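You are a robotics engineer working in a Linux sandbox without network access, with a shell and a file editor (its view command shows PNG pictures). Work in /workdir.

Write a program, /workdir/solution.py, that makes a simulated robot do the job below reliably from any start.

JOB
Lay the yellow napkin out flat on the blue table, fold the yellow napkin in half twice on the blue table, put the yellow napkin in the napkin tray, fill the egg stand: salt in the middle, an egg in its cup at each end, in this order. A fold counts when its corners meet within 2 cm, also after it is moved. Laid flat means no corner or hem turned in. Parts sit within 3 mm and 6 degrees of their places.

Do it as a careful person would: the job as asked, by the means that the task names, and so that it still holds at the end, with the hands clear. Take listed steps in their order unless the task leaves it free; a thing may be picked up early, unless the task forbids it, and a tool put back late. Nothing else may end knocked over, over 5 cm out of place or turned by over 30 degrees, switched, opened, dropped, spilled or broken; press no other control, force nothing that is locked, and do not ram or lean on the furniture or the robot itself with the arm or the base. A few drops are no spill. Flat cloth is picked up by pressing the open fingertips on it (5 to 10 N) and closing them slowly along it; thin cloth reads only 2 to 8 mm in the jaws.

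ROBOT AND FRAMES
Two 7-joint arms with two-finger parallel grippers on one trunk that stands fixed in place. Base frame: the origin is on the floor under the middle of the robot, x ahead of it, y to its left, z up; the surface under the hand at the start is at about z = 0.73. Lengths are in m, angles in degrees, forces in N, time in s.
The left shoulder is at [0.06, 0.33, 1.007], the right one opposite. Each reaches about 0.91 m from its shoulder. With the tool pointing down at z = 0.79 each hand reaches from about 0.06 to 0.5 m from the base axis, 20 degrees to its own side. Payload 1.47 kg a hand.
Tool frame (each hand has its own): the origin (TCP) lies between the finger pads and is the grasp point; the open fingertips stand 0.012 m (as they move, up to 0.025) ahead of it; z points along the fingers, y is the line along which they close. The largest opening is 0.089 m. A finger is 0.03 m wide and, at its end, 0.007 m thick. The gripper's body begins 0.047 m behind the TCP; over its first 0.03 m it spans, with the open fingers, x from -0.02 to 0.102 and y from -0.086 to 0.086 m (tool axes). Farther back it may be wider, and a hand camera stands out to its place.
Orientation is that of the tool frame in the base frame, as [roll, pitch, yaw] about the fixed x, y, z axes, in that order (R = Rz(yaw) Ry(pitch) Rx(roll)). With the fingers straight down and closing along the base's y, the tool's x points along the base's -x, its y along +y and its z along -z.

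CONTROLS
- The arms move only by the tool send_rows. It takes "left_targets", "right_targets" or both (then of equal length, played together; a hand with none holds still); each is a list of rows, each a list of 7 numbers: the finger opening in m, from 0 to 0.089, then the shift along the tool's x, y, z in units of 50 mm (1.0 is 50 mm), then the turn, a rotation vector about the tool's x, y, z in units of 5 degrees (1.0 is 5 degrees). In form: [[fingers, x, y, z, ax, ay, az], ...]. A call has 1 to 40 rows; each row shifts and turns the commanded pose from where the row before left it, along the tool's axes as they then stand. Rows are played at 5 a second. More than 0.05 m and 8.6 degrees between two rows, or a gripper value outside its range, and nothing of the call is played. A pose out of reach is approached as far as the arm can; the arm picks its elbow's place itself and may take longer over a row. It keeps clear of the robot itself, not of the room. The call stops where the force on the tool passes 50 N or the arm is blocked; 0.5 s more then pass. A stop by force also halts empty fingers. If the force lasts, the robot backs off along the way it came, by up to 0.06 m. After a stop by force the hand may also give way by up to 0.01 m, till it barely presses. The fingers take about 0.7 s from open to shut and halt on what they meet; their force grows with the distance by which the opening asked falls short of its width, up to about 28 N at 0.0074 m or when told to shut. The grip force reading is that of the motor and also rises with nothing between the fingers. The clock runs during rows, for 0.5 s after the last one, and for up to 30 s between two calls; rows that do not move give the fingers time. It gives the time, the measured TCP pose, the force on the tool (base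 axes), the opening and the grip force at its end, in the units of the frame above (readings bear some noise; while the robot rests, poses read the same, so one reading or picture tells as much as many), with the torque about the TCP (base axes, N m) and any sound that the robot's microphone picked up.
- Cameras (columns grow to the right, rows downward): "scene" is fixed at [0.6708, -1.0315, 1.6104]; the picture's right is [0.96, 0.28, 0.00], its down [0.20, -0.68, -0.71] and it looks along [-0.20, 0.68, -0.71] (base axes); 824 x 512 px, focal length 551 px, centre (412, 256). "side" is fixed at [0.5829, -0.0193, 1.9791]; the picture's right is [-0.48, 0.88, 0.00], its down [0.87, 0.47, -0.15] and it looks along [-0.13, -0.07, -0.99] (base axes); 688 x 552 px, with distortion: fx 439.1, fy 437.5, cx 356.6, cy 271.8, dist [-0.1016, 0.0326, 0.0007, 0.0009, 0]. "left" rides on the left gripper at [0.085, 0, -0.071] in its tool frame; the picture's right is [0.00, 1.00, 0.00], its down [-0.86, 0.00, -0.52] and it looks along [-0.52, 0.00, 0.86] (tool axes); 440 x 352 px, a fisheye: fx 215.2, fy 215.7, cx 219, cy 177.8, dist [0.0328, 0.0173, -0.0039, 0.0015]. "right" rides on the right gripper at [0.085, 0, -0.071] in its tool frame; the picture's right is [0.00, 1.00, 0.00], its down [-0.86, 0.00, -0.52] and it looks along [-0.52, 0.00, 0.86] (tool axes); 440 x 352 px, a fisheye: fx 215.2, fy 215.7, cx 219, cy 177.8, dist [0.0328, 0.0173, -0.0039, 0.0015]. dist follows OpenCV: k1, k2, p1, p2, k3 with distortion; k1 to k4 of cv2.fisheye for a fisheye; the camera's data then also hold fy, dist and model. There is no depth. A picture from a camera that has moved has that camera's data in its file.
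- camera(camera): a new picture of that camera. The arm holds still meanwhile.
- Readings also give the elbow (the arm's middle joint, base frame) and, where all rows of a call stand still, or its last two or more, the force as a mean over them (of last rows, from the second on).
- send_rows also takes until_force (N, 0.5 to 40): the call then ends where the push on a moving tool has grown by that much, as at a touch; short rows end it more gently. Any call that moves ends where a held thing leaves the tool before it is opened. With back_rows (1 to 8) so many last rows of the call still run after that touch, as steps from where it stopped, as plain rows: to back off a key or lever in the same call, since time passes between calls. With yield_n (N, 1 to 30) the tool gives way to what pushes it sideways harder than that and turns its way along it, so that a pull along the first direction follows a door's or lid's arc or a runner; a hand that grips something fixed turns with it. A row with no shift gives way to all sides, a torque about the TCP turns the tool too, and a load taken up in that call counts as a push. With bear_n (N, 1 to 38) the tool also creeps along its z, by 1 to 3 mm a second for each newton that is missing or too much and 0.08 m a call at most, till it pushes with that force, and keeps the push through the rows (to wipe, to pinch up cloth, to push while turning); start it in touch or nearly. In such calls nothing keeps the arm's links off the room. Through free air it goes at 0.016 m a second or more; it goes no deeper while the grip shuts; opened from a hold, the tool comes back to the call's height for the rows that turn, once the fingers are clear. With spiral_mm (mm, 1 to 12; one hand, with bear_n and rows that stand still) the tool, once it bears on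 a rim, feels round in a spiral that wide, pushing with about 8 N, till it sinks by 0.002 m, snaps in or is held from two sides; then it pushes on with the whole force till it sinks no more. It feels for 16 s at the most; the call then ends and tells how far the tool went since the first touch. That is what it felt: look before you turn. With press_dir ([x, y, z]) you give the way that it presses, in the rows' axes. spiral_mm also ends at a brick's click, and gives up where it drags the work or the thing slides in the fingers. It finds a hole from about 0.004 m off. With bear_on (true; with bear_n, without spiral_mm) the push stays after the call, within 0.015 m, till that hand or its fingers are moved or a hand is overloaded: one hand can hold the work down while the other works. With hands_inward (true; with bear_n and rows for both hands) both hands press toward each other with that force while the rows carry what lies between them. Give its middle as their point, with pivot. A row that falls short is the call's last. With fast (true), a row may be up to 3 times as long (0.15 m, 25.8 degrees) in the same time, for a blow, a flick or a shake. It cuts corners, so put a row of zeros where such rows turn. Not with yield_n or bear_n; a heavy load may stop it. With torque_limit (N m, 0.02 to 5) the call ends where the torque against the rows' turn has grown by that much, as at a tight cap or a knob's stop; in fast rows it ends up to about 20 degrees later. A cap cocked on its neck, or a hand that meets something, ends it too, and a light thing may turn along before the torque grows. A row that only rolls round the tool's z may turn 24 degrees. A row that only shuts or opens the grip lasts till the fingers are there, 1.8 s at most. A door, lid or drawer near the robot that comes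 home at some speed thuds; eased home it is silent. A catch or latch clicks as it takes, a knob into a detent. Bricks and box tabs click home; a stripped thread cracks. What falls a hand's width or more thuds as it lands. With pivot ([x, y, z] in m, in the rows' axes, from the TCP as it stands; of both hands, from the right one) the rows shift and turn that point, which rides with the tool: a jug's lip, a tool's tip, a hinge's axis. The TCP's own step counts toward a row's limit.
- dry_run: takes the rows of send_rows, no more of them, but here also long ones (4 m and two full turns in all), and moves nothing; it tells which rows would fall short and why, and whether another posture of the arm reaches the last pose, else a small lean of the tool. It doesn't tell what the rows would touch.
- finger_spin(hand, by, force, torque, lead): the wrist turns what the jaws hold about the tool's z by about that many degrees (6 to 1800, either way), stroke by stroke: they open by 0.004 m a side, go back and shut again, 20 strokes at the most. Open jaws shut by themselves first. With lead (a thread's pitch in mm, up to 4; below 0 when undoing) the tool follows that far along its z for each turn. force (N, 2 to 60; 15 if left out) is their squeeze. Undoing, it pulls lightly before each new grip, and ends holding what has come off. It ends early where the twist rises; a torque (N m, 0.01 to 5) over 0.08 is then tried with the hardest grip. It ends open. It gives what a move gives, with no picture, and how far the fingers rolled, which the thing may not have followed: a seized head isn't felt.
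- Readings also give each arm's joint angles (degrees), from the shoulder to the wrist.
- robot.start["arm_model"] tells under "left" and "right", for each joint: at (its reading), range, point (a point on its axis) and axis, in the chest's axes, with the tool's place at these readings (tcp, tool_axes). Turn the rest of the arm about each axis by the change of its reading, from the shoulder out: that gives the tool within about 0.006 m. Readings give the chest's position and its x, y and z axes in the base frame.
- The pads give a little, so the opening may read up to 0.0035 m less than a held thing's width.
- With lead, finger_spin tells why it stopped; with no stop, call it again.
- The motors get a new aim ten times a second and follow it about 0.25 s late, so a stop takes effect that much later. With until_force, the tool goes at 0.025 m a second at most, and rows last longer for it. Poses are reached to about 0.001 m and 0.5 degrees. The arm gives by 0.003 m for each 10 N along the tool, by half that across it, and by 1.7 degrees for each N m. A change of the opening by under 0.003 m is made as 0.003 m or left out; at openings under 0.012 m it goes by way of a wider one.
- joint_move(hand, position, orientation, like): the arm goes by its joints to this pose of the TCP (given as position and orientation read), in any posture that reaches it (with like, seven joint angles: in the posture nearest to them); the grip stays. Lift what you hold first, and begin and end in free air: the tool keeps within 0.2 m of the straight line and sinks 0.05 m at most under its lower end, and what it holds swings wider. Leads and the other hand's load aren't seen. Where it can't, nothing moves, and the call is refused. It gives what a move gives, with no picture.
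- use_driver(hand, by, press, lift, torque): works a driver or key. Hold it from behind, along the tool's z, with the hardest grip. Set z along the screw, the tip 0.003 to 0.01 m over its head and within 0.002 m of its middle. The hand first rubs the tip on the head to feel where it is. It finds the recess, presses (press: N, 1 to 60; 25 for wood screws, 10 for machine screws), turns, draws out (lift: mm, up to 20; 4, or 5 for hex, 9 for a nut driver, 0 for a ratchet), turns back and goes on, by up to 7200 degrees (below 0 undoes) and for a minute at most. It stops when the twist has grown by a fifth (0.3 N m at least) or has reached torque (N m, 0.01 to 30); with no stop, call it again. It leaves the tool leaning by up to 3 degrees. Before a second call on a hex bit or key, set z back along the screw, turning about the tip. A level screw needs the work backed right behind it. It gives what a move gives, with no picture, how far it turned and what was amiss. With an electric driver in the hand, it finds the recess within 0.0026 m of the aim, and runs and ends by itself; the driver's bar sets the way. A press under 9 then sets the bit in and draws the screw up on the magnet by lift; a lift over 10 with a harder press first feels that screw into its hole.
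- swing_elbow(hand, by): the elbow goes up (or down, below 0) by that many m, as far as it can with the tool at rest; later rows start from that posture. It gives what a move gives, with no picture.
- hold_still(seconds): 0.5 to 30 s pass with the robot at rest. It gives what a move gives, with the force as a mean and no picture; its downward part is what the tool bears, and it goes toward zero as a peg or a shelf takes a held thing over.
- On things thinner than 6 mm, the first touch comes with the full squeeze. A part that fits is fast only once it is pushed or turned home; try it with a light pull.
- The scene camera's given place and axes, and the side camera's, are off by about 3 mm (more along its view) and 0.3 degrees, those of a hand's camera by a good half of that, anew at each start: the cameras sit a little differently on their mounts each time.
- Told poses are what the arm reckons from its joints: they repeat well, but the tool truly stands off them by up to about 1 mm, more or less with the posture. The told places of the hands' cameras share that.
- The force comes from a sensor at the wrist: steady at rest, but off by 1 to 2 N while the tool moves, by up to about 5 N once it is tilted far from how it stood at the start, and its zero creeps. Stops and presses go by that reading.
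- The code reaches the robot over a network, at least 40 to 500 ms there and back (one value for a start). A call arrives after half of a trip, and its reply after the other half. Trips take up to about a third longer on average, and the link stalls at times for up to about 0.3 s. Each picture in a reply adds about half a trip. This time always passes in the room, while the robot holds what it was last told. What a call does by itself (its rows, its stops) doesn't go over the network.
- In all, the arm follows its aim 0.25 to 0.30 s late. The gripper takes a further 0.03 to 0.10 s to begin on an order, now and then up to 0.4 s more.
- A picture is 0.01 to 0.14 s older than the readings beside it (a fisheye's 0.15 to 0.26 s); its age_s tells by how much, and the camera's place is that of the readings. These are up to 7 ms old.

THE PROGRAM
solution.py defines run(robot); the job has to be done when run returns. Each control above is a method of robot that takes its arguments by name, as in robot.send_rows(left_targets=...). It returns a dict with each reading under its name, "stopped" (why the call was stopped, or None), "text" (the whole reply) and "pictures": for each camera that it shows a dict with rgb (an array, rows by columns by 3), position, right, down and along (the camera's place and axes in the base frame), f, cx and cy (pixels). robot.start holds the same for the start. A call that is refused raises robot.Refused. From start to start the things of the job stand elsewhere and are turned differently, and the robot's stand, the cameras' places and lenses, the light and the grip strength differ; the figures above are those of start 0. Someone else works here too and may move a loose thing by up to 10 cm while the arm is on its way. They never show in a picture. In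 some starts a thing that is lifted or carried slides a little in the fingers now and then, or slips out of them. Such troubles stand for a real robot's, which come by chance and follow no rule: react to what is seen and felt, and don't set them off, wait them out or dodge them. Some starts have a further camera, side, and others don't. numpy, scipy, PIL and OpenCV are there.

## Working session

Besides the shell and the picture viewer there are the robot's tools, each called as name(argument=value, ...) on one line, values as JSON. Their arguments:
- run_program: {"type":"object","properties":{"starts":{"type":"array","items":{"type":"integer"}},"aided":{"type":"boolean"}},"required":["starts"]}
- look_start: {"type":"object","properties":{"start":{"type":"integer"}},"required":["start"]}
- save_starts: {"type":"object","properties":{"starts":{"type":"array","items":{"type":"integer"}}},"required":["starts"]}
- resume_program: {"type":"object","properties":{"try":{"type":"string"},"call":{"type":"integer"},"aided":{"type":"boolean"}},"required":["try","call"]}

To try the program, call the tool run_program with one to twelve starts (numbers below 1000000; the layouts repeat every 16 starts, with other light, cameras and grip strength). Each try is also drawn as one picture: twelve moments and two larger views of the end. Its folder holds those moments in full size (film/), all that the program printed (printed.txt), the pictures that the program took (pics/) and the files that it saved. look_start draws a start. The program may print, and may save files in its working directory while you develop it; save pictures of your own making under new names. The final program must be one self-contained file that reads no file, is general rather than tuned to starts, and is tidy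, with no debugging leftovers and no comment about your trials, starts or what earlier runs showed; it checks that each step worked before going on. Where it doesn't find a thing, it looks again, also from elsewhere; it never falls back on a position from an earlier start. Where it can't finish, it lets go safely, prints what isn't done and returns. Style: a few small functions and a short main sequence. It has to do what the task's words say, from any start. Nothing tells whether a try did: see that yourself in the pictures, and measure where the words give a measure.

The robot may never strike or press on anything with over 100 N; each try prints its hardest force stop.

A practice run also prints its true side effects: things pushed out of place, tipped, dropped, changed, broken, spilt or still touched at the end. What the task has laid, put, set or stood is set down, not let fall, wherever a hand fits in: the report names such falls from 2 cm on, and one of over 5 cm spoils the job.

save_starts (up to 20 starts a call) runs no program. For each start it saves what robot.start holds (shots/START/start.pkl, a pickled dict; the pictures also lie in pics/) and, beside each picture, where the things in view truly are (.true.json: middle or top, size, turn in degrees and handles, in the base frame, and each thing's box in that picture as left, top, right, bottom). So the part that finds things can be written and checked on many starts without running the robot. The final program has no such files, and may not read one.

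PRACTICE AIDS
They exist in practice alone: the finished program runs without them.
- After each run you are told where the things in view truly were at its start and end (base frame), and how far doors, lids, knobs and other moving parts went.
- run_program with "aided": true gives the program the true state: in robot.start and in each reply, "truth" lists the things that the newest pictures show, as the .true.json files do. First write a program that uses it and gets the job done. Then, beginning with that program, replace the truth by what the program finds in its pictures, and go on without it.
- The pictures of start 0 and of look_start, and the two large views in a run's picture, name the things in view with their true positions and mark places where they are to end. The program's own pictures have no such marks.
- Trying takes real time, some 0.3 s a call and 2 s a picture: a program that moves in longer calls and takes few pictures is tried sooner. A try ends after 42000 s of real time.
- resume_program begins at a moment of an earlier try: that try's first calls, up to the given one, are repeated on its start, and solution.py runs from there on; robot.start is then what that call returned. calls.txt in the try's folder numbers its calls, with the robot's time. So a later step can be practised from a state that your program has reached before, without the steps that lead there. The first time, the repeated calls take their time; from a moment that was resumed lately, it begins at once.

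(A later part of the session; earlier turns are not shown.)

run_program(starts=[1,5,17,21,0,3,4,6,12,13,9,2], aided=true)

```text
start 1: the program ran to its end; ended at 264 s after 140 calls; force stops 0; side effects: none; picture: runs/008_start1/film.png
truly, at the start (base frame, m): yellow napkin middle [0.66, -0.182, 0.751], its own corners [[0.703, -0.204, 0.731], [0.646, -0.265, 0.731], [0.611, -0.209, 0.768], [0.715, -0.07, 0.731]], 21% lying open; blue table top [0.651, -0.165, 0.73], turned -90.0 degrees; tray top [0.56, -0.497, 0.736], turned -75.0 degrees; egg cup middle [0.543, 0.257, 0.753], turned 40.0 degrees; boiled egg middle [0.379, 0.292, 0.75], turned -137.0 degrees; egg cup middle [0.585, 0.114, 0.753], turned -8.0 degrees; boiled egg middle [0.453, 0.145, 0.762], turned -89.0 degrees; salt shaker middle [0.634, 0.031, 0.76], turned 63.0 degrees; pulp egg holder middle [0.453, 0.182, 0.74], turned -89.0 degrees; egg stand middle [0.665, 0.17, 0.74], turned -90.0 degrees
truly, at the end (base frame, m): yellow napkin middle [0.66, -0.182, 0.751], its own corners [[0.703, -0.204, 0.731], [0.646, -0.265, 0.731], [0.611, -0.209, 0.768], [0.715, -0.07, 0.731]], 21% lying open; blue table top [0.651, -0.165, 0.73], turned -90.0 degrees; tray top [0.56, -0.497, 0.736], turned -75.0 degrees; egg cup middle [0.67, 0.226, 0.764], turned 36.0 degrees; boiled egg middle [0.668, 0.229, 0.799], turned -156.0 degrees; egg cup middle [0.664, 0.098, 0.764], turned -14.0 degrees; boiled egg middle [0.665, 0.099, 0.793], turned -92.0 degrees; salt shaker middle [0.667, 0.163, 0.771], turned 61.0 degrees; pulp egg holder middle [0.453, 0.182, 0.74], turned -89.0 degrees; egg stand middle [0.667, 0.163, 0.74], turned -92.0 degrees; napkin tray middle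 [0.56, -0.497, 0.744], turned -75.0 degrees
truly, parts that move: terrace window handle turns from 0 (shut) to 90 (open) degrees: 0 at the start, 0 to 0 on the way, 0 at the end; coaster drawer slides from 0 (shut) to 328 (open) mm: 0 at the start, 0 to 0 on the way, 0 at the end; radio tuning knob turns from 0 (shut) to 270 (open) degrees: 0 at the start, 0 to 0 on the way, 0 at the end; radio volume knob turns from 0 (shut) to 270 (open) degrees: 0 at the start, 0 to 0 on the way, 0 at the end

start 5: the program ran to its end; ended at 276 s after 141 calls; force stops 0; side effects: none; picture: runs/008_start5/film.png
truly, at the start (base frame, m): yellow napkin middle [0.441, -0.096, 0.751], its own corners [[0.516, -0.093, 0.731], [0.486, -0.186, 0.731], [0.426, -0.164, 0.731], [0.433, 0.031, 0.731]], 21% lying open; blue table top [0.551, -0.115, 0.73], turned -90.0 degrees; tray top [0.452, -0.367, 0.736], turned -117.0 degrees; egg cup middle [0.428, 0.334, 0.753], turned -98.0 degrees; boiled egg middle [0.327, 0.326, 0.758], turned 25.0 degrees; egg cup middle [0.352, 0.102, 0.753], turned 173.0 degrees; boiled egg middle [0.328, 0.242, 0.75], turned -71.0 degrees; salt shaker middle [0.49, 0.053, 0.76], turned 147.0 degrees; pulp egg holder middle [0.419, 0.221, 0.74], turned -97.0 degrees; egg stand middle [0.565, 0.22, 0.74], turned -90.0 degrees; napkin tray middle [0.452, -0.367, 0.744], turned -117.0 degrees
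truly, at the end (base frame, m): yellow napkin middle [0.441, -0.096, 0.751], its own corners [[0.516, -0.093, 0.731], [0.486, -0.186, 0.731], [0.426, -0.164, 0.731], [0.433, 0.031, 0.731]], 21% lying open; blue table top [0.551, -0.115, 0.73], turned -90.0 degrees; tray top [0.452, -0.367, 0.736], turned -117.0 degrees; egg cup middle [0.574, 0.267, 0.773], turned -112.0 degrees; boiled egg middle [0.327, 0.326, 0.758], turned 25.0 degrees; egg cup middle [0.564, 0.163, 0.764], turned 156.0 degrees; boiled egg middle [0.328, 0.242, 0.75], turned -71.0 degrees; salt shaker middle [0.57, 0.226, 0.771], turned 141.0 degrees; pulp egg holder middle [0.419, 0.221, 0.74], turned -97.0 degrees; napkin tray middle [0.452, -0.367, 0.744], turned -117.0 degrees; egg stand middle [0.57, 0.227, 0.74], turned -96.0 degrees
truly, parts that move: terrace window handle turns from 0 (shut) to 90 (open) degrees: 0 at the start, 0 to 0 on the way, 0 at the end; radio tuning knob turns from 0 (shut) to 270 (open) degrees: 0 at the start, 0 to 0 on the way, 0 at the end; radio volume knob turns from 0 (shut) to 270 (open) degrees: 0 at the start, 0 to 0 on the way, 0 at the end; coaster drawer slides from 0 (shut) to 328 (open) mm: 0 at the start, 0 to 0 on the way, 0 at the end

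start 17: the program ran to its end; ended at 236 s after 145 calls; force stops 0; side effects: none; picture: runs/008_start17/film.png
truly, at the start (base frame, m): yellow napkin middle [0.66, -0.182, 0.751], its own corners [[0.703, -0.204, 0.731], [0.646, -0.265, 0.731], [0.611, -0.209, 0.768], [0.715, -0.07, 0.731]], 21% lying open; blue table top [0.651, -0.165, 0.73], turned -90.0 degrees; tray top [0.56, -0.497, 0.736], turned -75.0 degrees; egg cup middle [0.543, 0.257, 0.753], turned 40.0 degrees; boiled egg middle [0.379, 0.292, 0.75], turned -137.0 degrees; egg cup middle [0.585, 0.114, 0.753], turned -8.0 degrees; boiled egg middle [0.453, 0.145, 0.762], turned -89.0 degrees; salt shaker middle [0.634, 0.031, 0.76], turned 63.0 degrees; pulp egg holder middle [0.453, 0.182, 0.74], turned -89.0 degrees; egg stand middle [0.665, 0.17, 0.74], turned -90.0 degrees; napkin tray middle [0.56, -0.497, 0.744], turned -75.0 degrees; radio tuning knob middle [0.699, 0.581, 0.956], turned to 0.0 degrees (shut 0.0, open 270.0)
truly, at the end (base frame, m): yellow napkin middle [0.66, -0.182, 0.751], its own corners [[0.703, -0.204, 0.731], [0.646, -0.265, 0.731], [0.611, -0.209, 0.768], [0.715, -0.07, 0.731]], 21% lying open; blue table top [0.651, -0.165, 0.73], turned -90.0 degrees; tray top [0.56, -0.497, 0.736], turned -75.0 degrees; egg cup middle [0.659, 0.235, 0.764], turned 48.0 degrees; boiled egg middle [0.66, 0.234, 0.799], turned -145.0 degrees; egg cup middle [0.664, 0.106, 0.764], turned -14.0 degrees; boiled egg middle [0.664, 0.104, 0.793], turned -89.0 degrees; salt shaker middle [0.661, 0.17, 0.771], turned 64.0 degrees; pulp egg holder middle [0.453, 0.182, 0.74], turned -89.0 degrees; egg stand middle [0.662, 0.171, 0.74], turned -88.0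 degrees; napkin tray middle [0.56, -0.497, 0.744], turned -75.0 degrees
truly, parts that move: radio tuning knob turns from 0 (shut) to 270 (open) degrees: 0 at the start, 0 to 0 on the way, 0 at the end; terrace window handle turns from 0 (shut) to 90 (open) degrees: 0 at the start, 0 to 0 on the way, 0 at the end; radio volume knob turns from 0 (shut) to 270 (open) degrees: 0 at the start, 0 to 0 on the way, 0 at the end; coaster drawer slides from 0 (shut) to 328 (open) mm: 0 at the start, 0 to 0 on the way, 0 at the end

start 21: the program ran to its end; ended at 160 s after 128 calls; force stops 0; side effects: none; picture: runs/008_start21/film.png
truly, at the start (base frame, m): yellow napkin middle [0.441, -0.096, 0.751], its own corners [[0.516, -0.093, 0.731], [0.486, -0.186, 0.731], [0.426, -0.164, 0.731], [0.433, 0.031, 0.731]], 21% lying open; blue table top [0.551, -0.115, 0.73], turned -90.0 degrees; tray top [0.452, -0.367, 0.736], turned -117.0 degrees; egg cup middle [0.428, 0.334, 0.753], turned -98.0 degrees; boiled egg middle [0.327, 0.326, 0.758], turned 25.0 degrees; egg cup middle [0.352, 0.102, 0.753], turned 173.0 degrees; boiled egg middle [0.328, 0.242, 0.75], turned -71.0 degrees; salt shaker middle [0.49, 0.053, 0.76], turned 147.0 degrees; pulp egg holder middle [0.419, 0.221, 0.74], turned -97.0 degrees; egg stand middle [0.565, 0.22, 0.74], turned -90.0 degrees; napkin tray middle [0.452, -0.367, 0.744], turned -117.0 degrees
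truly, at the end (base frame, m): yellow napkin middle [0.441, -0.096, 0.751], its own corners [[0.516, -0.093, 0.731], [0.486, -0.186, 0.731], [0.426, -0.164, 0.731], [0.433, 0.031, 0.731]], 21% lying open; blue table top [0.551, -0.115, 0.73], turned -90.0 degrees; tray top [0.452, -0.367, 0.736], turned -117.0 degrees; egg cup middle [0.428, 0.334, 0.753], turned -98.0 degrees; boiled egg middle [0.327, 0.326, 0.758], turned 25.0 degrees; egg cup middle [0.669, 0.189, 0.753], turned 173.0 degrees; boiled egg middle [0.328, 0.242, 0.75], turned -71.0 degrees; salt shaker middle [0.518, 0.048, 0.746], turned 66.0 degrees; napkin tray middle [0.452, -0.367, 0.744], turned -117.0 degrees; pulp egg holder middle [0.419, 0.221, 0.74], turned -97.0 degrees; egg stand middle [0.565, 0.22, 0.74], turned -90.0 degrees; terrace window handle middle [0.775, -0.428, 1.349], turned to 0.0 degrees (shut 0.0, open 90.0)
truly, parts that move: terrace window handle turns from 0 (shut) to 90 (open) degrees: 0 at the start, 0 to 0 on the way, 0 at the end

start 0: the program ran to its end; ended at 253 s after 113 calls; force stops 0; side effects: none; picture: runs/008_start0/film.png
truly, at the start (base frame, m): yellow napkin middle [0.49, -0.239, 0.754], its own corners [[0.557, -0.243, 0.731], [0.499, -0.328, 0.733], [0.45, -0.306, 0.731], [0.51, -0.154, 0.731]], 19% lying open; blue table top [0.551, -0.215, 0.73], turned -90.0 degrees; tray top [0.43, -0.536, 0.736], turned -84.0 degrees; egg cup middle [0.474, 0.206, 0.753], turned -118.0 degrees; boiled egg middle [0.346, 0.148, 0.762], turned -98.0 degrees; egg cup middle [0.442, -0.053, 0.753], turned 177.0 degrees; boiled egg middle [0.454, 0.088, 0.758], turned -89.0 degrees; salt shaker middle [0.361, -0.059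, 0.76], turned 162.0 degrees; pulp egg holder middle [0.341, 0.111, 0.74], turned -98.0 degrees; egg stand middle [0.565, 0.12, 0.74], turned -90.0 degrees; napkin tray middle [0.43, -0.536, 0.744], turned -84.0 degrees
truly, at the end (base frame, m): yellow napkin middle [0.49, -0.239, 0.754], its own corners [[0.557, -0.243, 0.731], [0.499, -0.328, 0.733], [0.45, -0.306, 0.731], [0.51, -0.154, 0.731]], 19% lying open; blue table top [0.551, -0.215, 0.73], turned -90.0 degrees; tray top [0.43, -0.536, 0.736], turned -84.0 degrees; egg cup middle [0.563, 0.054, 0.764], turned -126.0 degrees; boiled egg middle [0.564, 0.181, 0.793], turned -95.0 degrees; egg cup middle [0.565, 0.181, 0.764], turned 176.0 degrees; boiled egg middle [0.563, 0.054, 0.793], turned -91.0 degrees; salt shaker middle [0.564, 0.118, 0.771], turned 162.0 degrees; egg stand middle [0.564, 0.118, 0.74], turned -91.0 degrees; pulp egg holder middle [0.341, 0.111, 0.74], turned -98.0 degrees; radio tuning knob middle [0.599, 0.531, 0.956], turned to 0.0 degrees (shut 0.0, open 270.0); napkin tray middle [0.43, -0.536, 0.744], turned -84.0 degrees; radio volume knob middle [0.599, 0.578, 0.956], turned to 0.0 degrees (shut 0.0, open 270.0); coaster drawer middle [0.46, 0.575, 0.775], slid to 0.0 (shut 0.0, open 0.328); radio middle [0.65, 0.63, 0.996], turned -90.0 degrees
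truly, parts that move: radio tuning knob turns from 0 (shut) to 270 (open) degrees: 0 at the start, 0 to 0 on the way, 0 at the end; radio volume knob turns from 0 (shut) to 270 (open) degrees: 0 at the start, 0 to 0 on the way, 0 at the end; terrace window handle turns from 0 (shut) to 90 (open) degrees: 0 at the start, 0 to 0 on the way, 0 at the end; coaster drawer slides from 0 (shut) to 328 (open) mm: 0 at the start, 0 to 0 on the way, 0 at the end

start 3: the program ran to its end; ended at 227 s after 130 calls; force stops 0; side effects: none; picture: runs/008_start3/film.png
truly, at the start (base frame, m): yellow napkin middle [0.527, -0.235, 0.749], its own corners [[0.6, -0.24, 0.731], [0.586, -0.324, 0.734], [0.511, -0.295, 0.731], [0.529, -0.136, 0.731]], 23% lying open; blue table top [0.601, -0.215, 0.73], turned -90.0 degrees; tray top [0.605, -0.518, 0.736], turned -95.0 degrees; egg cup middle [0.522, 0.104, 0.753], turned -3.0 degrees; boiled egg middle [0.345, 0.152, 0.758], turned 54.0 degrees; egg cup middle [0.594, -0.033, 0.753], turned 9.0 degrees; boiled egg middle [0.422, -0.063, 0.758], turned -116.0 degrees; salt shaker middle [0.435, 0.258, 0.76], turned 151.0 degrees; pulp egg holder middle [0.4, 0.12, 0.74], turned -90.0 degrees; egg stand middle [0.615, 0.12, 0.74], turned -90.0 degrees
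truly, at the end (base frame, m): yellow napkin middle [0.527, -0.235, 0.749], its own corners [[0.6, -0.24, 0.731], [0.586, -0.324, 0.734], [0.511, -0.295, 0.731], [0.529, -0.136, 0.731]], 23% lying open; blue table top [0.601, -0.215, 0.73], turned -90.0 degrees; tray top [0.605, -0.518, 0.736], turned -95.0 degrees; egg cup middle [0.619, 0.076, 0.768], turned 2.0 degrees; boiled egg middle [0.345, 0.152, 0.758], turned 54.0 degrees; egg cup middle [0.496, 0.186, 0.753], turned 17.0 degrees; boiled egg middle [0.401, 0.08, 0.762], turned -118.0 degrees; salt shaker middle [0.619, 0.122, 0.771], turned 152.0 degrees; pulp egg holder middle [0.401, 0.118, 0.74], turned -90.0 degrees; egg stand middle [0.62, 0.122, 0.74], turned -90.0 degrees; napkin tray middle [0.605, -0.518, 0.744], turned -95.0 degrees
truly, parts that move: radio tuning knob turns from 0 (shut) to 270 (open) degrees: 0 at the start, 0 to 0 on the way, 0 at the end; terrace window handle turns from 0 (shut) to 90 (open) degrees: 0 at the start, 0 to 0 on the way, 0 at the end; coaster drawer slides from 0 (shut) to 328 (open) mm: 0 at the start, 0 to 0 on the way, 0 at the end; radio volume knob turns from 0 (shut) to 270 (open) degrees: 0 at the start, 0 to 0 on the way, 0 at the end

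start 4: the program ran to its end; ended at 153 s after 78 calls; force stops 0; side effects: none; picture: runs/008_start4/film.png
truly, at the start (base frame, m): yellow napkin middle [0.632, -0.195, 0.751], its own corners [[0.671, -0.238, 0.731], [0.616, -0.306, 0.732], [0.579, -0.185, 0.731], [0.68, -0.11, 0.731]], 18% lying open; blue table top [0.701, -0.165, 0.73], turned -90.0 degrees; tray top [0.714, -0.423, 0.736], turned -76.0 degrees; egg cup middle [0.56, 0.301, 0.753], turned -84.0 degrees; boiled egg middle [0.482, 0.296, 0.758], turned -25.0 degrees; egg cup middle [0.555, 0.047, 0.753], turned -51.0 degrees; boiled egg middle [0.476, -0.036, 0.758], turned 89.0 degrees; salt shaker middle [0.631, 0.272, 0.76], turned -178.0 degrees; pulp egg holder middle [0.5, 0.17, 0.74], turned -90.0 degrees
truly, at the end (base frame, m): yellow napkin middle [0.632, -0.195, 0.751], its own corners [[0.671, -0.238, 0.731], [0.616, -0.306, 0.732], [0.579, -0.185, 0.731], [0.68, -0.11, 0.731]], 18% lying open; blue table top [0.701, -0.165, 0.73], turned -90.0 degrees; tray top [0.714, -0.423, 0.736], turned -76.0 degrees; egg cup middle [0.56, 0.301, 0.753], turned -84.0 degrees; boiled egg middle [0.482, 0.296, 0.758], turned -25.0 degrees; egg cup middle [0.596, 0.157, 0.753], turned -52.0 degrees; boiled egg middle [0.501, 0.135, 0.762], turned 90.0 degrees; salt shaker middle [0.694, 0.144, 0.765], turned 137.0 degrees; pulp egg holder middle [0.5, 0.171, 0.74], turned -90.0 degrees; egg stand middle [0.72, 0.169, 0.74], turned -91.0 degrees
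truly, parts that move: terrace window handle turns from 0 (shut) to 90 (open) degrees: 0 at the start, 0 to 0 on the way, 0 at the end; radio tuning knob turns from 0 (shut) to 270 (open) degrees: 0 at the start, 0 to 0 on the way, 0 at the end; radio volume knob turns from 0 (shut) to 270 (open) degrees: 0 at the start, 0 to 0 on the way, 0 at the end; coaster drawer slides from 0 (shut) to 328 (open) mm: 0 at the start, 0 to 0 on the way, 0 at the end

start 6: the program ran to its end; ended at 373 s after 183 calls; force stops 0; side effects: none; picture: runs/008_start6/film.png
truly, at the start (base frame, m): yellow napkin middle [0.556, -0.181, 0.75], its own corners [[0.624, -0.173, 0.731], [0.601, -0.263, 0.732], [0.532, -0.254, 0.731], [0.546, -0.066, 0.731]], 20% lying open; blue table top [0.651, -0.165, 0.73], turned -90.0 degrees; tray top [0.561, -0.405, 0.736], turned -103.0 degrees; egg cup middle [0.574, 0.233, 0.753], turned 139.0 degrees; boiled egg middle [0.41, 0.282, 0.758], turned 96.0 degrees; egg cup middle [0.478, -0.049, 0.753], turned -149.0 degrees; boiled egg middle [0.414, 0.047, 0.758], turned 69.0 degrees; salt shaker middle [0.477, 0.06, 0.76], turned 47.0 degrees; pulp egg holder middle [0.45, 0.17, 0.74], turned -90.0 degrees; egg stand middle [0.665, 0.17, 0.74], turned -90.0 degrees; napkin tray middle [0.561, -0.405, 0.744], turned -103.0 degrees
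truly, at the end (base frame, m): yellow napkin middle [0.556, -0.181, 0.75], its own corners [[0.624, -0.173, 0.731], [0.601, -0.263, 0.732], [0.532, -0.254, 0.731], [0.546, -0.066, 0.731]], 20% lying open; blue table top [0.651, -0.165, 0.73], turned -90.0 degrees; tray top [0.561, -0.405, 0.736], turned -103.0 degrees; egg cup middle [0.671, 0.101, 0.764], turned 120.0 degrees; boiled egg middle [0.41, 0.282, 0.758], turned 96.0 degrees; egg cup middle [0.675, 0.217, 0.773], turned -131.0 degrees; boiled egg middle [0.449, 0.131, 0.762], turned 120.0 degrees; salt shaker middle [0.673, 0.164, 0.771], turned 43.0 degrees; pulp egg holder middle [0.45, 0.169, 0.74], turned -90.0 degrees; egg stand middle [0.674, 0.165, 0.74], turned -91.0 degrees; napkin tray middle [0.561, -0.405, 0.744], turned -103.0 degrees
truly, parts that move: terrace window handle turns from 0 (shut) to 90 (open) degrees: 0 at the start, 0 to 0 on the way, 0 at the end; coaster drawer slides from 0 (shut) to 328 (open) mm: 0 at the start, 0 to 0 on the way, 0 at the end; radio tuning knob turns from 0 (shut) to 270 (open) degrees: 0 at the start, 0 to 0 on the way, 0 at the end; radio volume knob turns from 0 (shut) to 270 (open) degrees: 0 at the start, 0 to 0 on the way, 0 at the end

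start 12: the program ran to its end; ended at 191 s after 100 calls; force stops 0; side effects: none; picture: runs/008_start12/film.png
truly, at the start (base frame, m): yellow napkin middle [0.696, -0.058, 0.748], its own corners [[0.765, -0.05, 0.731], [0.751, -0.138, 0.738], [0.677, -0.128, 0.738], [0.694, 0.047, 0.731]], 20% lying open; blue table top [0.701, -0.065, 0.73], turned -90.0 degrees; tray top [0.678, -0.331, 0.736], turned -109.0 degrees; egg cup middle [0.597, 0.397, 0.753], turned 177.0 degrees; boiled egg middle [0.516, 0.381, 0.758], turned -133.0 degrees; egg cup middle [0.755, 0.12, 0.753], turned 128.0 degrees; boiled egg middle [0.442, 0.225, 0.758], turned -25.0 degrees; salt shaker middle [0.603, 0.241, 0.76], turned 26.0 degrees; pulp egg holder middle [0.5, 0.27, 0.74], turned -90.0 degrees; napkin tray middle [0.678, -0.331, 0.744], turned -109.0 degrees
truly, at the end (base frame, m): yellow napkin middle [0.696, -0.058, 0.748], its own corners [[0.765, -0.05, 0.731], [0.751, -0.138, 0.738], [0.677, -0.128, 0.738], [0.694, 0.047, 0.731]], 20% lying open; blue table top [0.701, -0.065, 0.73], turned -90.0 degrees; tray top [0.678, -0.331, 0.736], turned -109.0 degrees; egg cup middle [0.716, 0.333, 0.764], turned 173.0 degrees; boiled egg middle [0.713, 0.206, 0.793], turned -132.0 degrees; egg cup middle [0.713, 0.207, 0.764], turned 126.0 degrees; boiled egg middle [0.715, 0.332, 0.793], turned -23.0 degrees; salt shaker middle [0.715, 0.269, 0.771], turned 25.0 degrees; egg stand middle [0.715, 0.27, 0.74], turned -91.0 degrees; pulp egg holder middle [0.5, 0.27, 0.74], turned -90.0 degrees; radio tuning knob middle [0.749, 0.681, 0.956], turned to 0.0 degrees (shut 0.0, open 270.0); radio volume knob middle [0.749, 0.728, 0.956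], turned to 0.0 degrees (shut 0.0, open 270.0); coaster drawer middle [0.61, 0.725, 0.775], slid to 0.0 (shut 0.0, open 0.328); radio middle [0.8, 0.78, 0.996], turned -90.0 degrees; napkin tray middle [0.678, -0.331, 0.744], turned -109.0 degrees
truly, parts that move: terrace window handle turns from 0 (shut) to 90 (open) degrees: 0 at the start, 0 to 0 on the way, 0 at the end; coaster drawer slides from 0 (shut) to 328 (open) mm: 0 at the start, 0 to 0 on the way, 0 at the end; radio tuning knob turns from 0 (shut) to 270 (open) degrees: 0 at the start, 0 to 0 on the way, 0 at the end; radio volume knob turns from 0 (shut) to 270 (open) degrees: 0 at the start, 0 to 0 on the way, 0 at the end

start 13: the program ran to its end; ended at 441 s after 198 calls; force stops 0; side effects: none; picture: runs/008_start13/film.png
truly, at the start (base frame, m): yellow napkin middle [0.632, -0.211, 0.75], its own corners [[0.666, -0.26, 0.731], [0.593, -0.302, 0.73], [0.58, -0.207, 0.731], [0.685, -0.146, 0.731]], 18% lying open; tray top [0.689, -0.506, 0.736], turned -79.0 degrees; egg cup middle [0.542, 0.233, 0.753], turned -166.0 degrees; boiled egg middle [0.45, 0.157, 0.762], turned -90.0 degrees; egg cup middle [0.583, 0.006, 0.753], turned -171.0 degrees; boiled egg middle [0.483, -0.074, 0.758], turned 115.0 degrees; salt shaker middle [0.417, -0.091, 0.76], turned 143.0 degrees; pulp egg holder middle [0.45, 0.12, 0.74], turned -90.0 degrees; egg stand middle [0.665, 0.12, 0.74], turned -90.0 degrees; napkin tray middle [0.689, -0.506, 0.744], turned -79.0 degrees
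truly, at the end (base frame, m): yellow napkin middle [0.632, -0.211, 0.75], its own corners [[0.666, -0.26, 0.731], [0.593, -0.302, 0.73], [0.58, -0.207, 0.731], [0.685, -0.146, 0.731]], 18% lying open; tray top [0.689, -0.506, 0.736], turned -79.0 degrees; egg cup middle [0.669, 0.172, 0.764], turned -161.0 degrees; boiled egg middle [0.669, 0.17, 0.793], turned -89.0 degrees; egg cup middle [0.67, 0.044, 0.764], turned -162.0 degrees; boiled egg middle [0.67, 0.042, 0.793], turned 161.0 degrees; salt shaker middle [0.67, 0.107, 0.771], turned 144.0 degrees; egg stand middle [0.67, 0.107, 0.74], turned -89.0 degrees; pulp egg holder middle [0.45, 0.12, 0.74], turned -90.0 degrees; radio tuning knob middle [0.699, 0.531, 0.956], turned to 0.0 degrees (shut 0.0, open 270.0); radio volume knob middle [0.699, 0.578, 0.956], turned to 0.0 degrees (shut 0.0, open 270.0); coaster drawer middle [0.56, 0.575, 0.775], slid to 0.0 (shut 0.0, open 0.328); radio middle [0.75, 0.63, 0.996], turned -90.0 degrees
truly, parts that move: terrace window handle turns from 0 (shut) to 90 (open) degrees: 0 at the start, 0 to 0 on the way, 0 at the end; coaster drawer slides from 0 (shut) to 328 (open) mm: 0 at the start, 0 to 0 on the way, 0 at the end; radio tuning knob turns from 0 (shut) to 270 (open) degrees: 0 at the start, 0 to 0 on the way, 0 at the end; radio volume knob turns from 0 (shut) to 270 (open) degrees: 0 at the start, 0 to 0 on the way, 0 at the end

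start 9: the program ran to its end; ended at 226 s after 122 calls; force stops 0; side effects: none; picture: runs/008_start9/film.png
truly, at the start (base frame, m): yellow napkin middle [0.486, -0.138, 0.75], its own corners [[0.554, -0.137, 0.731], [0.532, -0.216, 0.733], [0.44, -0.202, 0.731], [0.505, -0.026, 0.731]], 22% lying open; blue table top [0.601, -0.115, 0.73], turned -90.0 degrees; tray top [0.574, -0.366, 0.736], turned -89.0 degrees; egg cup middle [0.488, 0.297, 0.753], turned 72.0 degrees; boiled egg middle [0.393, 0.354, 0.758], turned -148.0 degrees; egg cup middle [0.494, 0.21, 0.753], turned -99.0 degrees; boiled egg middle [0.383, 0.188, 0.762], turned -90.0 degrees; salt shaker middle [0.476, 0.026, 0.76], turned 126.0 degrees; pulp egg holder middle [0.383, 0.225, 0.74], turned -90.0 degrees; egg stand middle [0.615, 0.22, 0.74], turned -90.0 degrees; napkin tray middle [0.574, -0.366, 0.744], turned -89.0 degrees; radio tuning knob middle [0.649, 0.631, 0.956], turned to 0.0 degrees (shut 0.0, open 270.0)
truly, at the end (base frame, m): yellow napkin middle [0.486, -0.138, 0.75], its own corners [[0.554, -0.137, 0.731], [0.532, -0.216, 0.733], [0.44, -0.202, 0.731], [0.505, -0.026, 0.731]], 22% lying open; blue table top [0.601, -0.115, 0.73], turned -90.0 degrees; tray top [0.574, -0.366, 0.736], turned -89.0 degrees; egg cup middle [0.614, 0.288, 0.77], turned 66.0 degrees; boiled egg middle [0.393, 0.354, 0.758], turned -148.0 degrees; egg cup middle [0.614, 0.155, 0.764], turned -98.0 degrees; boiled egg middle [0.383, 0.188, 0.762], turned -90.0 degrees; salt shaker middle [0.614, 0.219, 0.771], turned 85.0 degrees; pulp egg holder middle [0.383, 0.225, 0.74], turned -90.0 degrees; egg stand middle [0.615, 0.22, 0.74], turned -90.0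 degrees; napkin tray middle [0.574, -0.366, 0.744], turned -89.0 degrees
truly, parts that move: radio tuning knob turns from 0 (shut) to 270 (open) degrees: 0 at the start, 0 to 0 on the way, 0 at the end; radio volume knob turns from 0 (shut) to 270 (open) degrees: 0 at the start, 0 to 0 on the way, 0 at the end; coaster drawer slides from 0 (shut) to 328 (open) mm: 0 at the start, 0 to 0 on the way, 0 at the end

start 2: the program ran to its end; ended at 291 s after 154 calls; force stops 0; side effects: none; picture: runs/008_start2/film.png
truly, at the start (base frame, m): yellow napkin middle [0.553, -0.116, 0.75], its own corners [[0.618, -0.109, 0.731], [0.605, -0.201, 0.731], [0.535, -0.185, 0.731], [0.562, -0.022, 0.731]], 18% lying open; blue table top [0.601, -0.115, 0.73], turned -90.0 degrees; tray top [0.604, -0.388, 0.736], turned -91.0 degrees; egg cup middle [0.508, 0.334, 0.753], turned 92.0 degrees; boiled egg middle [0.319, 0.29, 0.758], turned 144.0 degrees; egg cup middle [0.511, 0.165, 0.753], turned 174.0 degrees; boiled egg middle [0.382, -0.007, 0.758], turned -58.0 degrees; salt shaker middle [0.348, 0.071, 0.76], turned -87.0 degrees; pulp egg holder middle [0.4, 0.22, 0.74], turned -90.0 degrees; egg stand middle [0.615, 0.22, 0.74], turned -90.0 degrees; napkin tray middle [0.604, -0.388, 0.744], turned -91.0 degrees; radio tuning knob middle [0.649, 0.631, 0.956], turned to 0.0 degrees (shut 0.0, open 270.0)
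truly, at the end (base frame, m): yellow napkin middle [0.553, -0.116, 0.75], its own corners [[0.618, -0.109, 0.731], [0.605, -0.201, 0.731], [0.535, -0.185, 0.731], [0.562, -0.022, 0.731]], 18% lying open; blue table top [0.601, -0.115, 0.73], turned -90.0 degrees; tray top [0.604, -0.388, 0.736], turned -91.0 degrees; egg cup middle [0.608, 0.273, 0.764], turned 90.0 degrees; boiled egg middle [0.608, 0.273, 0.793], turned 145.0 degrees; egg cup middle [0.609, 0.145, 0.764], turned 180.0 degrees; boiled egg middle [0.608, 0.145, 0.793], turned -55.0 degrees; salt shaker middle [0.609, 0.209, 0.771], turned -82.0 degrees; egg stand middle [0.609, 0.21, 0.74], turned -90.0 degrees; pulp egg holder middle [0.399, 0.219, 0.74], turned -90.0 degrees; radio tuning knob middle [0.649, 0.631, 0.956], turned to 0.0 degrees (shut 0.0, open 270.0); radio volume knob middle [0.649, 0.678, 0.956], turned to 0.0 degrees (shut 0.0, open 270.0); coaster drawer middle [0.51, 0.675, 0.775], slid to 0.0 (shut 0.0, open 0.328); napkin tray middle [0.604, -0.388, 0.744], turned -91.0 degrees; radio middle [0.7, 0.73, 0.996], turned -90.0 degrees
truly, parts that move: radio tuning knob turns from 0 (shut) to 270 (open) degrees: 0 at the start, 0 to 0 on the way, 0 at the end; terrace window handle turns from 0 (shut) to 90 (open) degrees: 0 at the start, 0 to 0 on the way, 0 at the end; radio volume knob turns from 0 (shut) to 270 (open) degrees: 0 at the start, 0 to 0 on the way, 0 at the end; coaster drawer slides from 0 (shut) to 328 (open) mm: 0 at the start, 0 to 0 on the way, 0 at the end
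```

```bash
cd /workdir
for s in 0 3 4 9; do echo == $s; grep -vE "STOP stopped.*as much as" runs/008_start$s/log.txt | sed 's/stopped in row [0-9]* (left hand): the force on the tool changed by as much as was asked/touch/' | cut -c1-175 | head -48; done
```

```text
== 0
  12.9 seen 1 cup [0.4403, -0.0522] 0.730  2 0.960 err [-1.7, 0.8]
  15.5 seen 2 cup [0.4403, -0.0525] 0.730  9 0.859 err [-1.7, 0.5]
  24.1 picked cup 0.052 27.400 [0.0008, 0.0008, 0.0074]
  30.4 put cup touch [0.0005, 0.0003, -0.0001] [-0.3, 0.1, 0.3] 0.052
  41.2 seen 3 salt [0.3591, -0.0581] 0.730  4 0.885 err [-1.9, 0.9]
  43.7 seen 4 salt [0.3586, -0.058] 0.730  4 0.719 err [-2.4, 1.0]
  51.9 picked salt 0.031 16.600 [-0.0006, -0.0, 0.0072]
  58.8 put salt touch [0.0006, -0.0002, 0.0] [0.3, 0.1, -0.4] 0.031
  72.6 seen 5 stand [0.5629, 0.1199] 0.730  90 1.000 err [-2.1, -0.1]
  76.9 seen 6 stand [0.5663, 0.1204] 0.730  90 0.988 err [1.3, 0.4]
  76.9 lens [-0.2494, -1.7411, 0.0]
  81.8 seen 7 salt [0.6591, 0.2284] 0.730  3 0.952 err [-0.9, -2.6]
  84.1 seen 8 salt [0.6588, 0.234] 0.730  0 0.740 err [-1.2, 3.0]
  92.8 picked salt 0.031 16.400 [-0.0003, -0.0002, 0.0081]
  97.0 seen 9 stand [0.5646, 0.1202] 0.730  90 0.994 err [-0.4, 0.2]
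 104.5 put salt touch [0.0003, 0.0001, 0.0118] [0.1, -0.4, 0.1] 0.031
 115.7 STOP stopped in row 2 (left hand): it sank and bears again, or is held from two sides
 115.7 spiral [0.0001, 0.0058, 0.0037] time: 115.7
left_position: [0.565, 0.1266, 0.7932]
left_orientation: [179.9, -0.1, -90.2]
left_force: [0.4, -0.3, 0.3]
left_mean force: [-0.29, -0.14, 3.94]
left_torque: [0.03, -0.04, 0.01]
left_width
 119.8 seen 10 salt [0.5646, 0.1208] 0.738  1 0.946 err [-0.4, 2.8]
 119.8 SEAT salt 0 0.001 shaker[-1,-1]z0.741t0
 122.6 seen 11 cup [0.4742, 0.2071] 0.730  7 0.957 err [0.2, 1.1]
 125.1 seen 12 cup [0.4741, 0.2071] 0.730  4 0.829 err [0.1, 1.1]
 133.7 picked cup 0.052 25.100 [-0.0003, 0.0001, 0.0079]
 137.9 seen 13 stand [0.5648, 0.1189] 0.730  90 0.803 err [-1.2, -0.1]
 145.2 put cup touch [-0.0, 0.0004, 0.0118] [0.3, -0.1, -0.6] 0.052
 158.0 STOP stopped in row 2 (left hand): it sank and bears again, or is held from two sides
 158.0 spiral [-0.0013, 0.0058, 0.0034] time: 158.0
left_position: [0.5636, 0.0608, 0.7953]
left_orientation: [179.8, 0.6, -90.0]
left_force: [0.6, -0.4, 0.0]
left_mean force: [-0.28, 1.02, 3.95]
left_torque: [0.03, 0.0, 0.01]
left_width: 0
 162.1 seen 14 cup [0.5635, 0.0553] 0.738  3 0.975 err [0.5, 1.3]
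 162.1 SEAT cup 1 0.002 cup[-1,-64]z0.741t0 shaker[0,0]z0.741t0
 165.2 seen 15 cup [0.3872, 0.2324] 0.730  10 0.945 err [0.2, 0.4]
 167.6 seen 16 cup [0.3868, 0.2324] 0.730  3 0.855 err [-0.2, 0.4]
 175.6 picked cup 0.052 27.600 [-0.0001, 0.0008, 0.0084]
 179.8 seen 17 stand [0.564, 0.1184] 0.730  89 0.607 err [-0.0, 0.4]
 188.0 put cup touch [-0.0, -0.0002, 0.0029] [0.2, 0.0, 0.1] 0.052
 192.4 seen 18 cup [0.5646, 0.1816] 0.738  6 0.965 err [-0.4, 0.6]
 192.4 SEAT cup 2 0.001 cup[-1,-64]z0.741t0 cup[1,63]z0.741t0 shaker[0,0]z0.741t0
== 3
  11.1 seen 1 egg [0.423, -0.0629] 0.730  4 0.938 err [1.0, 0.1]
  13.2 seen 2 egg [0.4237, -0.0632] 0.730  6 0.931 err [1.7, -0.2]
  20.2 picked egg 0.041 6.900 [0.0002, -0.0001, 0.0079]
  25.4 put egg touch [-0.0002, 0.0001, -0.0003] [0.1, -0.3, -0.3] 0.041
  35.5 seen 3 cup [0.5951, -0.0325] 0.730  6 0.957 err [1.1, 0.5]
  37.2 seen 4 cup [0.6523, -0.0354] 0.730  14 0.796 err [-22.7, -0.4]
  39.3 seen 5 cup [0.6752, -0.0353] 0.730  1 0.968 err [0.2, -0.3]
  41.4 seen 6 cup [0.6759, -0.0352] 0.730  0 0.975 err [0.9, -0.2]
  43.1 seen 7 cup [0.6755, -0.0361] 0.730  6 0.901 err [0.5, -1.1]
  49.8 picked cup 0.051 17.200 [-0.0004, 0.0005, 0.0077]
  55.3 put cup touch [0.0004, 0.0, 0.0] [0.0, -0.2, 0.8] 0.051
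  68.0 seen 8 stand [0.6163, 0.1219] 0.730  90 0.987 err [1.3, 1.9]
  71.7 seen 9 stand [0.6146, 0.1159] 0.730  90 0.993 err [-0.4, -4.1]
  71.7 lens [3.0182, 0.8488, 0.0]
  75.9 seen 10 salt [0.4366, 0.2594] 0.730  0 0.881 err [1.6, 1.4]
  77.6 seen 11 salt [0.4364, 0.2581] 0.730  2 0.709 err [1.4, 0.1]
  84.0 picked salt 0.031 16.100 [0.0006, -0.0, 0.0086]
  87.9 seen 12 stand [0.617, 0.1217] 0.730  90 0.987 err [2.0, 1.7]
  94.3 put salt touch [0.0003, -0.0, 0.0122] [0.0, 0.2, 0.3] 0.031
  99.9 STOP stopped in row 2 (left hand): it sank and bears again, or is held from two sides
  99.9 spiral [-0.002, -0.0007, 0.003] time: 99.9
left_position: [0.6138, 0.1216, 0.7929]
left_orientation: [179.9, -0.3, -90.1]
left_force: [-0.2, -0.4, 0.5]
left_mean force: [-1.4, -0.31, 3.79]
left_torque: [-0.04, -0.02, 0.01]
left_widt
 103.8 seen 13 salt [0.6144, 0.1216] 0.738  4 0.942 err [0.4, 0.6]
 103.8 SEAT salt 0 0.003 shaker[-1,0]z0.741t0
 106.0 seen 14 cup [0.5223, 0.1021] 0.730  2 0.957 err [0.3, -1.9]
 107.6 seen 15 cup [0.5226, 0.1015] 0.730  10 0.881 err [0.6, -2.5]
 114.4 picked cup 0.052 25.200 [-0.0002, 0.0004, 0.0072]
 118.2 seen 16 stand [0.6166, 0.1218] 0.730  90 0.805 err [1.6, 0.8]
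 124.6 put cup touch [0.0, -0.0002, 0.0121] [0.0, -0.3, 0.2] 0.052
 141.9 spiral [0.0045, 0.0057, 0.012] time: 141.9
left_position: [0.6215, 0.0636, 0.8045]
left_orientation: [179.5, 0.0, -89.4]
left_force: [-2.7, 1.1, 4.8]
left_mean force: [-0.73, -0.55, 4.75]
left_torque: [0.06, -0.01, 0.02]
left_width
 145.2 seen 17 cup [0.6205, 0.0271] 0.730  8 0.845 err [0.5, -8.9]
 145.2 SEAT cup 1 0.031 cup[0,-86]z0.735t67 shaker[-1,0]z0.741t0
 150.7 seen 18 cup [0.6208, 0.0191] 0.730  4 0.876 err [0.8, -16.9]
 152.8 seen 19 cup [0.6211, 0.0185] 0.730  4 0.883 err [1.1, -17.5]
 154.5 seen 20 cup [0.6207, 0.0265] 0.730  4 0.746 err [0.7, -9.5]
 160.3 picked cup 0.052 20.400 [0.0001, -0.0, 0.0075]
 164.1 seen 21 stand [0.6219, 0.1217] 0.730  90 0.735 err [1.9, -0.3]
== 4
  12.4 seen 1 egg [0.4751, -0.0366] 0.730  2 0.943 err [-0.9, -0.6]
  14.8 seen 2 egg [0.4749, -0.0371] 0.730  -3 0.911 err [-1.1, -1.1]
  22.4 picked egg 0.040 3.900 [-0.0005, -0.0, 0.0078]
  27.6 put egg touch [0.0001, -0.0002, -0.0006] [0.0, -0.1, -0.9] 0.040
  37.5 seen 3 cup [0.554, 0.0466] 0.730  6 0.944 err [-1.0, -0.4]
  39.5 seen 4 cup [0.554, 0.0458] 0.730  8 0.838 err [-1.0, -1.2]
  46.4 picked cup 0.050 21.600 [-0.0004, -0.0004, 0.0071]
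  51.6 put cup touch [-0.0003, -0.0005, 0.0] [-0.3, 0.3, 0.6] 0.050
  64.5 seen 5 stand [0.7134, 0.1703] 0.730  90 0.999 err [-1.6, 0.3]
  68.3 seen 6 stand [0.7175, 0.17] 0.730  90 0.990 err [2.5, -0.0]
  68.3 lens [0.1868, -2.0629, 0.0]
  72.9 seen 7 salt [0.6314, 0.2741] 0.730  1 0.962 err [0.4, 2.1]
  74.8 seen 8 salt [0.6314, 0.2726] 0.730  -2 0.770 err [0.4, 0.6]
  81.7 picked salt 0.031 16.600 [0.0003, 0.0006, 0.0087]
  86.0 seen 9 stand [0.7156, 0.1702] 0.730  90 0.992 err [0.6, 0.2]
  93.2 put salt touch [0.0002, 0.0006, 0.0103] [-0.1, 0.0, -0.8] 0.031
 111.2 spiral [0.0034, -0.0018, 0.0021] time: 111.2
left_position: [0.7191, 0.1681, 0.7915]
left_orientation: [-179.3, 0.3, -89.8]
left_force: [0.2, 4.4, 4.5]
left_mean force: [-1.06, -0.14, 4.15]
left_torque: [0.06, -0.01, 0.0]
left_width:
 115.0 seen 10 salt [0.7198, 0.1695] 0.738  3 0.909 err [0.8, 1.5]
 115.0 SEAT salt 0 0.004 shaker[-1,-1]z0.741t0
 120.9 seen 11 salt [0.7199, 0.1671] 0.738  7 0.903 err [0.9, -0.9]
 122.8 seen 12 salt [0.72, 0.1685] 0.738  6 0.758 err [1.0, 0.5]
 130.3 picked salt 0.031 17.000 [-0.0, -0.0002, 0.0078]
 132.0 STOP stopped in row 5 (left hand): the held thing left the tool
 132.0 seen 13 stand [0.7206, 0.1693] 0.730  88 0.700 err [0.6, 0.3]
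 137.5 SEAT salt 0 inf shaker[-26,-25]z0.744t90
 143.1 seen 14 salt [0.6907, 0.136] 0.730  2 0.857 err [-3.3, -8.0]
 145.4 seen 15 salt [0.7069, 0.1449] 0.738  4 0.853 err [12.9, 0.9]
 147.3 seen 16 salt [0.6894, 0.1269] 0.730  9 0.852 err [-4.6, -17.1]
 149.6 seen 17 salt [0.7079, 0.1501] 0.730  4 0.860 err [13.9, 6.1]
 149.6 SEAT salt 0 inf shaker[-26,-25]z0.744t90
 152.3   File "solution.py", line 667, in fill_stand     off = seat(arms, table, kind, index)   File "solution.py", line 647, in seat     thing = min(loose, key=lambda t: np.l
== 9
  11.5 seen 1 salt [0.4761, 0.026] 0.730  2 0.948 err [0.1, -0.0]
  13.2 seen 2 salt [0.4761, 0.0275] 0.730  -1 0.810 err [0.1, 1.5]
  19.8 picked salt 0.031 19.400 [0.0001, 0.0002, 0.0086]
  25.6 put salt touch [0.0005, -0.0005, -0.0002] [0.1, 0.0, 0.5] 0.031
  38.0 seen 3 stand [0.6152, 0.2205] 0.730  90 1.000 err [0.2, 0.5]
  41.8 seen 4 stand [0.615, 0.2212] 0.730  90 0.989 err [0.0, 1.2]
  41.8 lens [-0.3412, 0.0843, 0.0]
  46.2 seen 5 salt [0.5477, 0.3298] 0.730  1 0.903 err [1.7, 3.8]
  48.0 seen 6 salt [0.548, 0.3286] 0.730  -5 0.723 err [2.0, 2.6]
  55.3 picked salt 0.031 19.700 [-0.0001, 0.0003, 0.008]
  58.9 seen 7 stand [0.6149, 0.22] 0.730  90 0.999 err [-0.1, 0.0]
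  66.2 put salt touch [-0.0, -0.0, 0.0029] [0.4, 0.2, 0.6] 0.031
  69.8 seen 8 salt [0.6144, 0.2187] 0.738  2 0.974 err [0.4, -0.3]
  69.8 SEAT salt 0 0.001 shaker[-1,-1]z0.741t0
  72.0 seen 9 cup [0.4946, 0.2116] 0.730  4 0.888 err [0.6, 1.6]
  73.7 seen 10 cup [0.4951, 0.211] 0.730  6 0.770 err [1.1, 1.0]
  80.6 picked cup 0.051 19.800 [-0.0005, 0.0003, 0.0082]
  84.5 seen 11 stand [0.6149, 0.2204] 0.730  90 0.804 err [-0.1, 0.4]
  91.8 put cup touch [-0.0009, -0.0004, 0.0029] [0.3, 0.0, 0.9] 0.051
  95.4 seen 12 cup [0.6166, 0.1573] 0.738  3 0.909 err [2.6, 2.3]
  95.4 SEAT cup 1 0.002 cup[-1,-65]z0.741t0 shaker[-1,-1]z0.741t0
  97.7 seen 13 cup [0.4885, 0.2979] 0.730  5 0.933 err [0.5, 0.9]
  99.4 seen 14 cup [0.488, 0.2987] 0.730  10 0.796 err [-0.0, 1.7]
 105.9 picked cup 0.052 24.500 [0.0004, 0.0005, 0.0074]
 109.8 seen 15 stand [0.6146, 0.2201] 0.730  90 0.613 err [-0.4, 0.1]
 116.2 put cup touch [0.0001, -0.0, 0.0118] [0.1, 0.3, 0.2] 0.052
 133.6 spiral [-0.0004, 0.0057, 0.0091] time: 133.6
left_position: [0.6133, 0.2896, 0.8011]
left_orientation: [179.9, 0.2, -90.8]
left_force: [3.2, 2.2, 3.8]
left_mean force: [-0.14, 0.56, 4.86]
left_torque: [-0.02, 0.01, 0.0]
left_width: 0
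 137.0 seen 16 cup [0.6158, 0.2947] 0.738  1 0.818 err [2.8, 7.7]
 137.0 SEAT cup 2 0.011 cup[-1,67]z0.736t22 cup[0,-65]z0.741t0 shaker[-1,-1]z0.741t0
 142.5 seen 17 cup [0.6095, 0.3004] 0.730  8 0.762 err [-3.5, 13.4]
 144.2 seen 18 cup [0.6168, 0.3022] 0.730  11 0.726 err [3.8, 15.2]
 151.0 picked cup 0.052 24.700 [0.0003, -0.0001, 0.0073]
 154.9 seen 19 stand [0.6142, 0.2199] 0.730  90 0.433 err [0.2, -0.1]
 162.5 put cup touch [0.0001, 0.0003, -0.002] [0.0, 0.7, 0.8] 0.052
 166.1 seen 20 cup [0.6106, 0.2661] 0.738  4 0.834 err [0.6, 6.1]
 166.1 SEAT cup 2 0.018 cup[-4,40]z0.75t0 cup[0,-65]z0.741t0 shaker[0,-1]z0.741t0
 171.8 seen 21 cup [0.6112, 0.2699] 0.738  3 0.770 err [1.2, 9.9]
 173.5 seen 22 cup [0.6157, 0.2729] 0.738  6 0.679 err [5.7, 12.9]
 180.0 picked cup 0.051 19.400 [0.0006, 0.0004, 0.0077]
 183.9 seen 23 stand [0.6145, 0.2203] 0.730  90 0.342 err [-0.5, 0.3]
 191.2 put cup touch [0.0002, -0.0006, -0.0002] [0.6, 0.3, 0.7] 0.051
 194.8 seen 24 cup [0.6153, 0.278] 0.738  2 0.828 err [0.3, 8.0]
```

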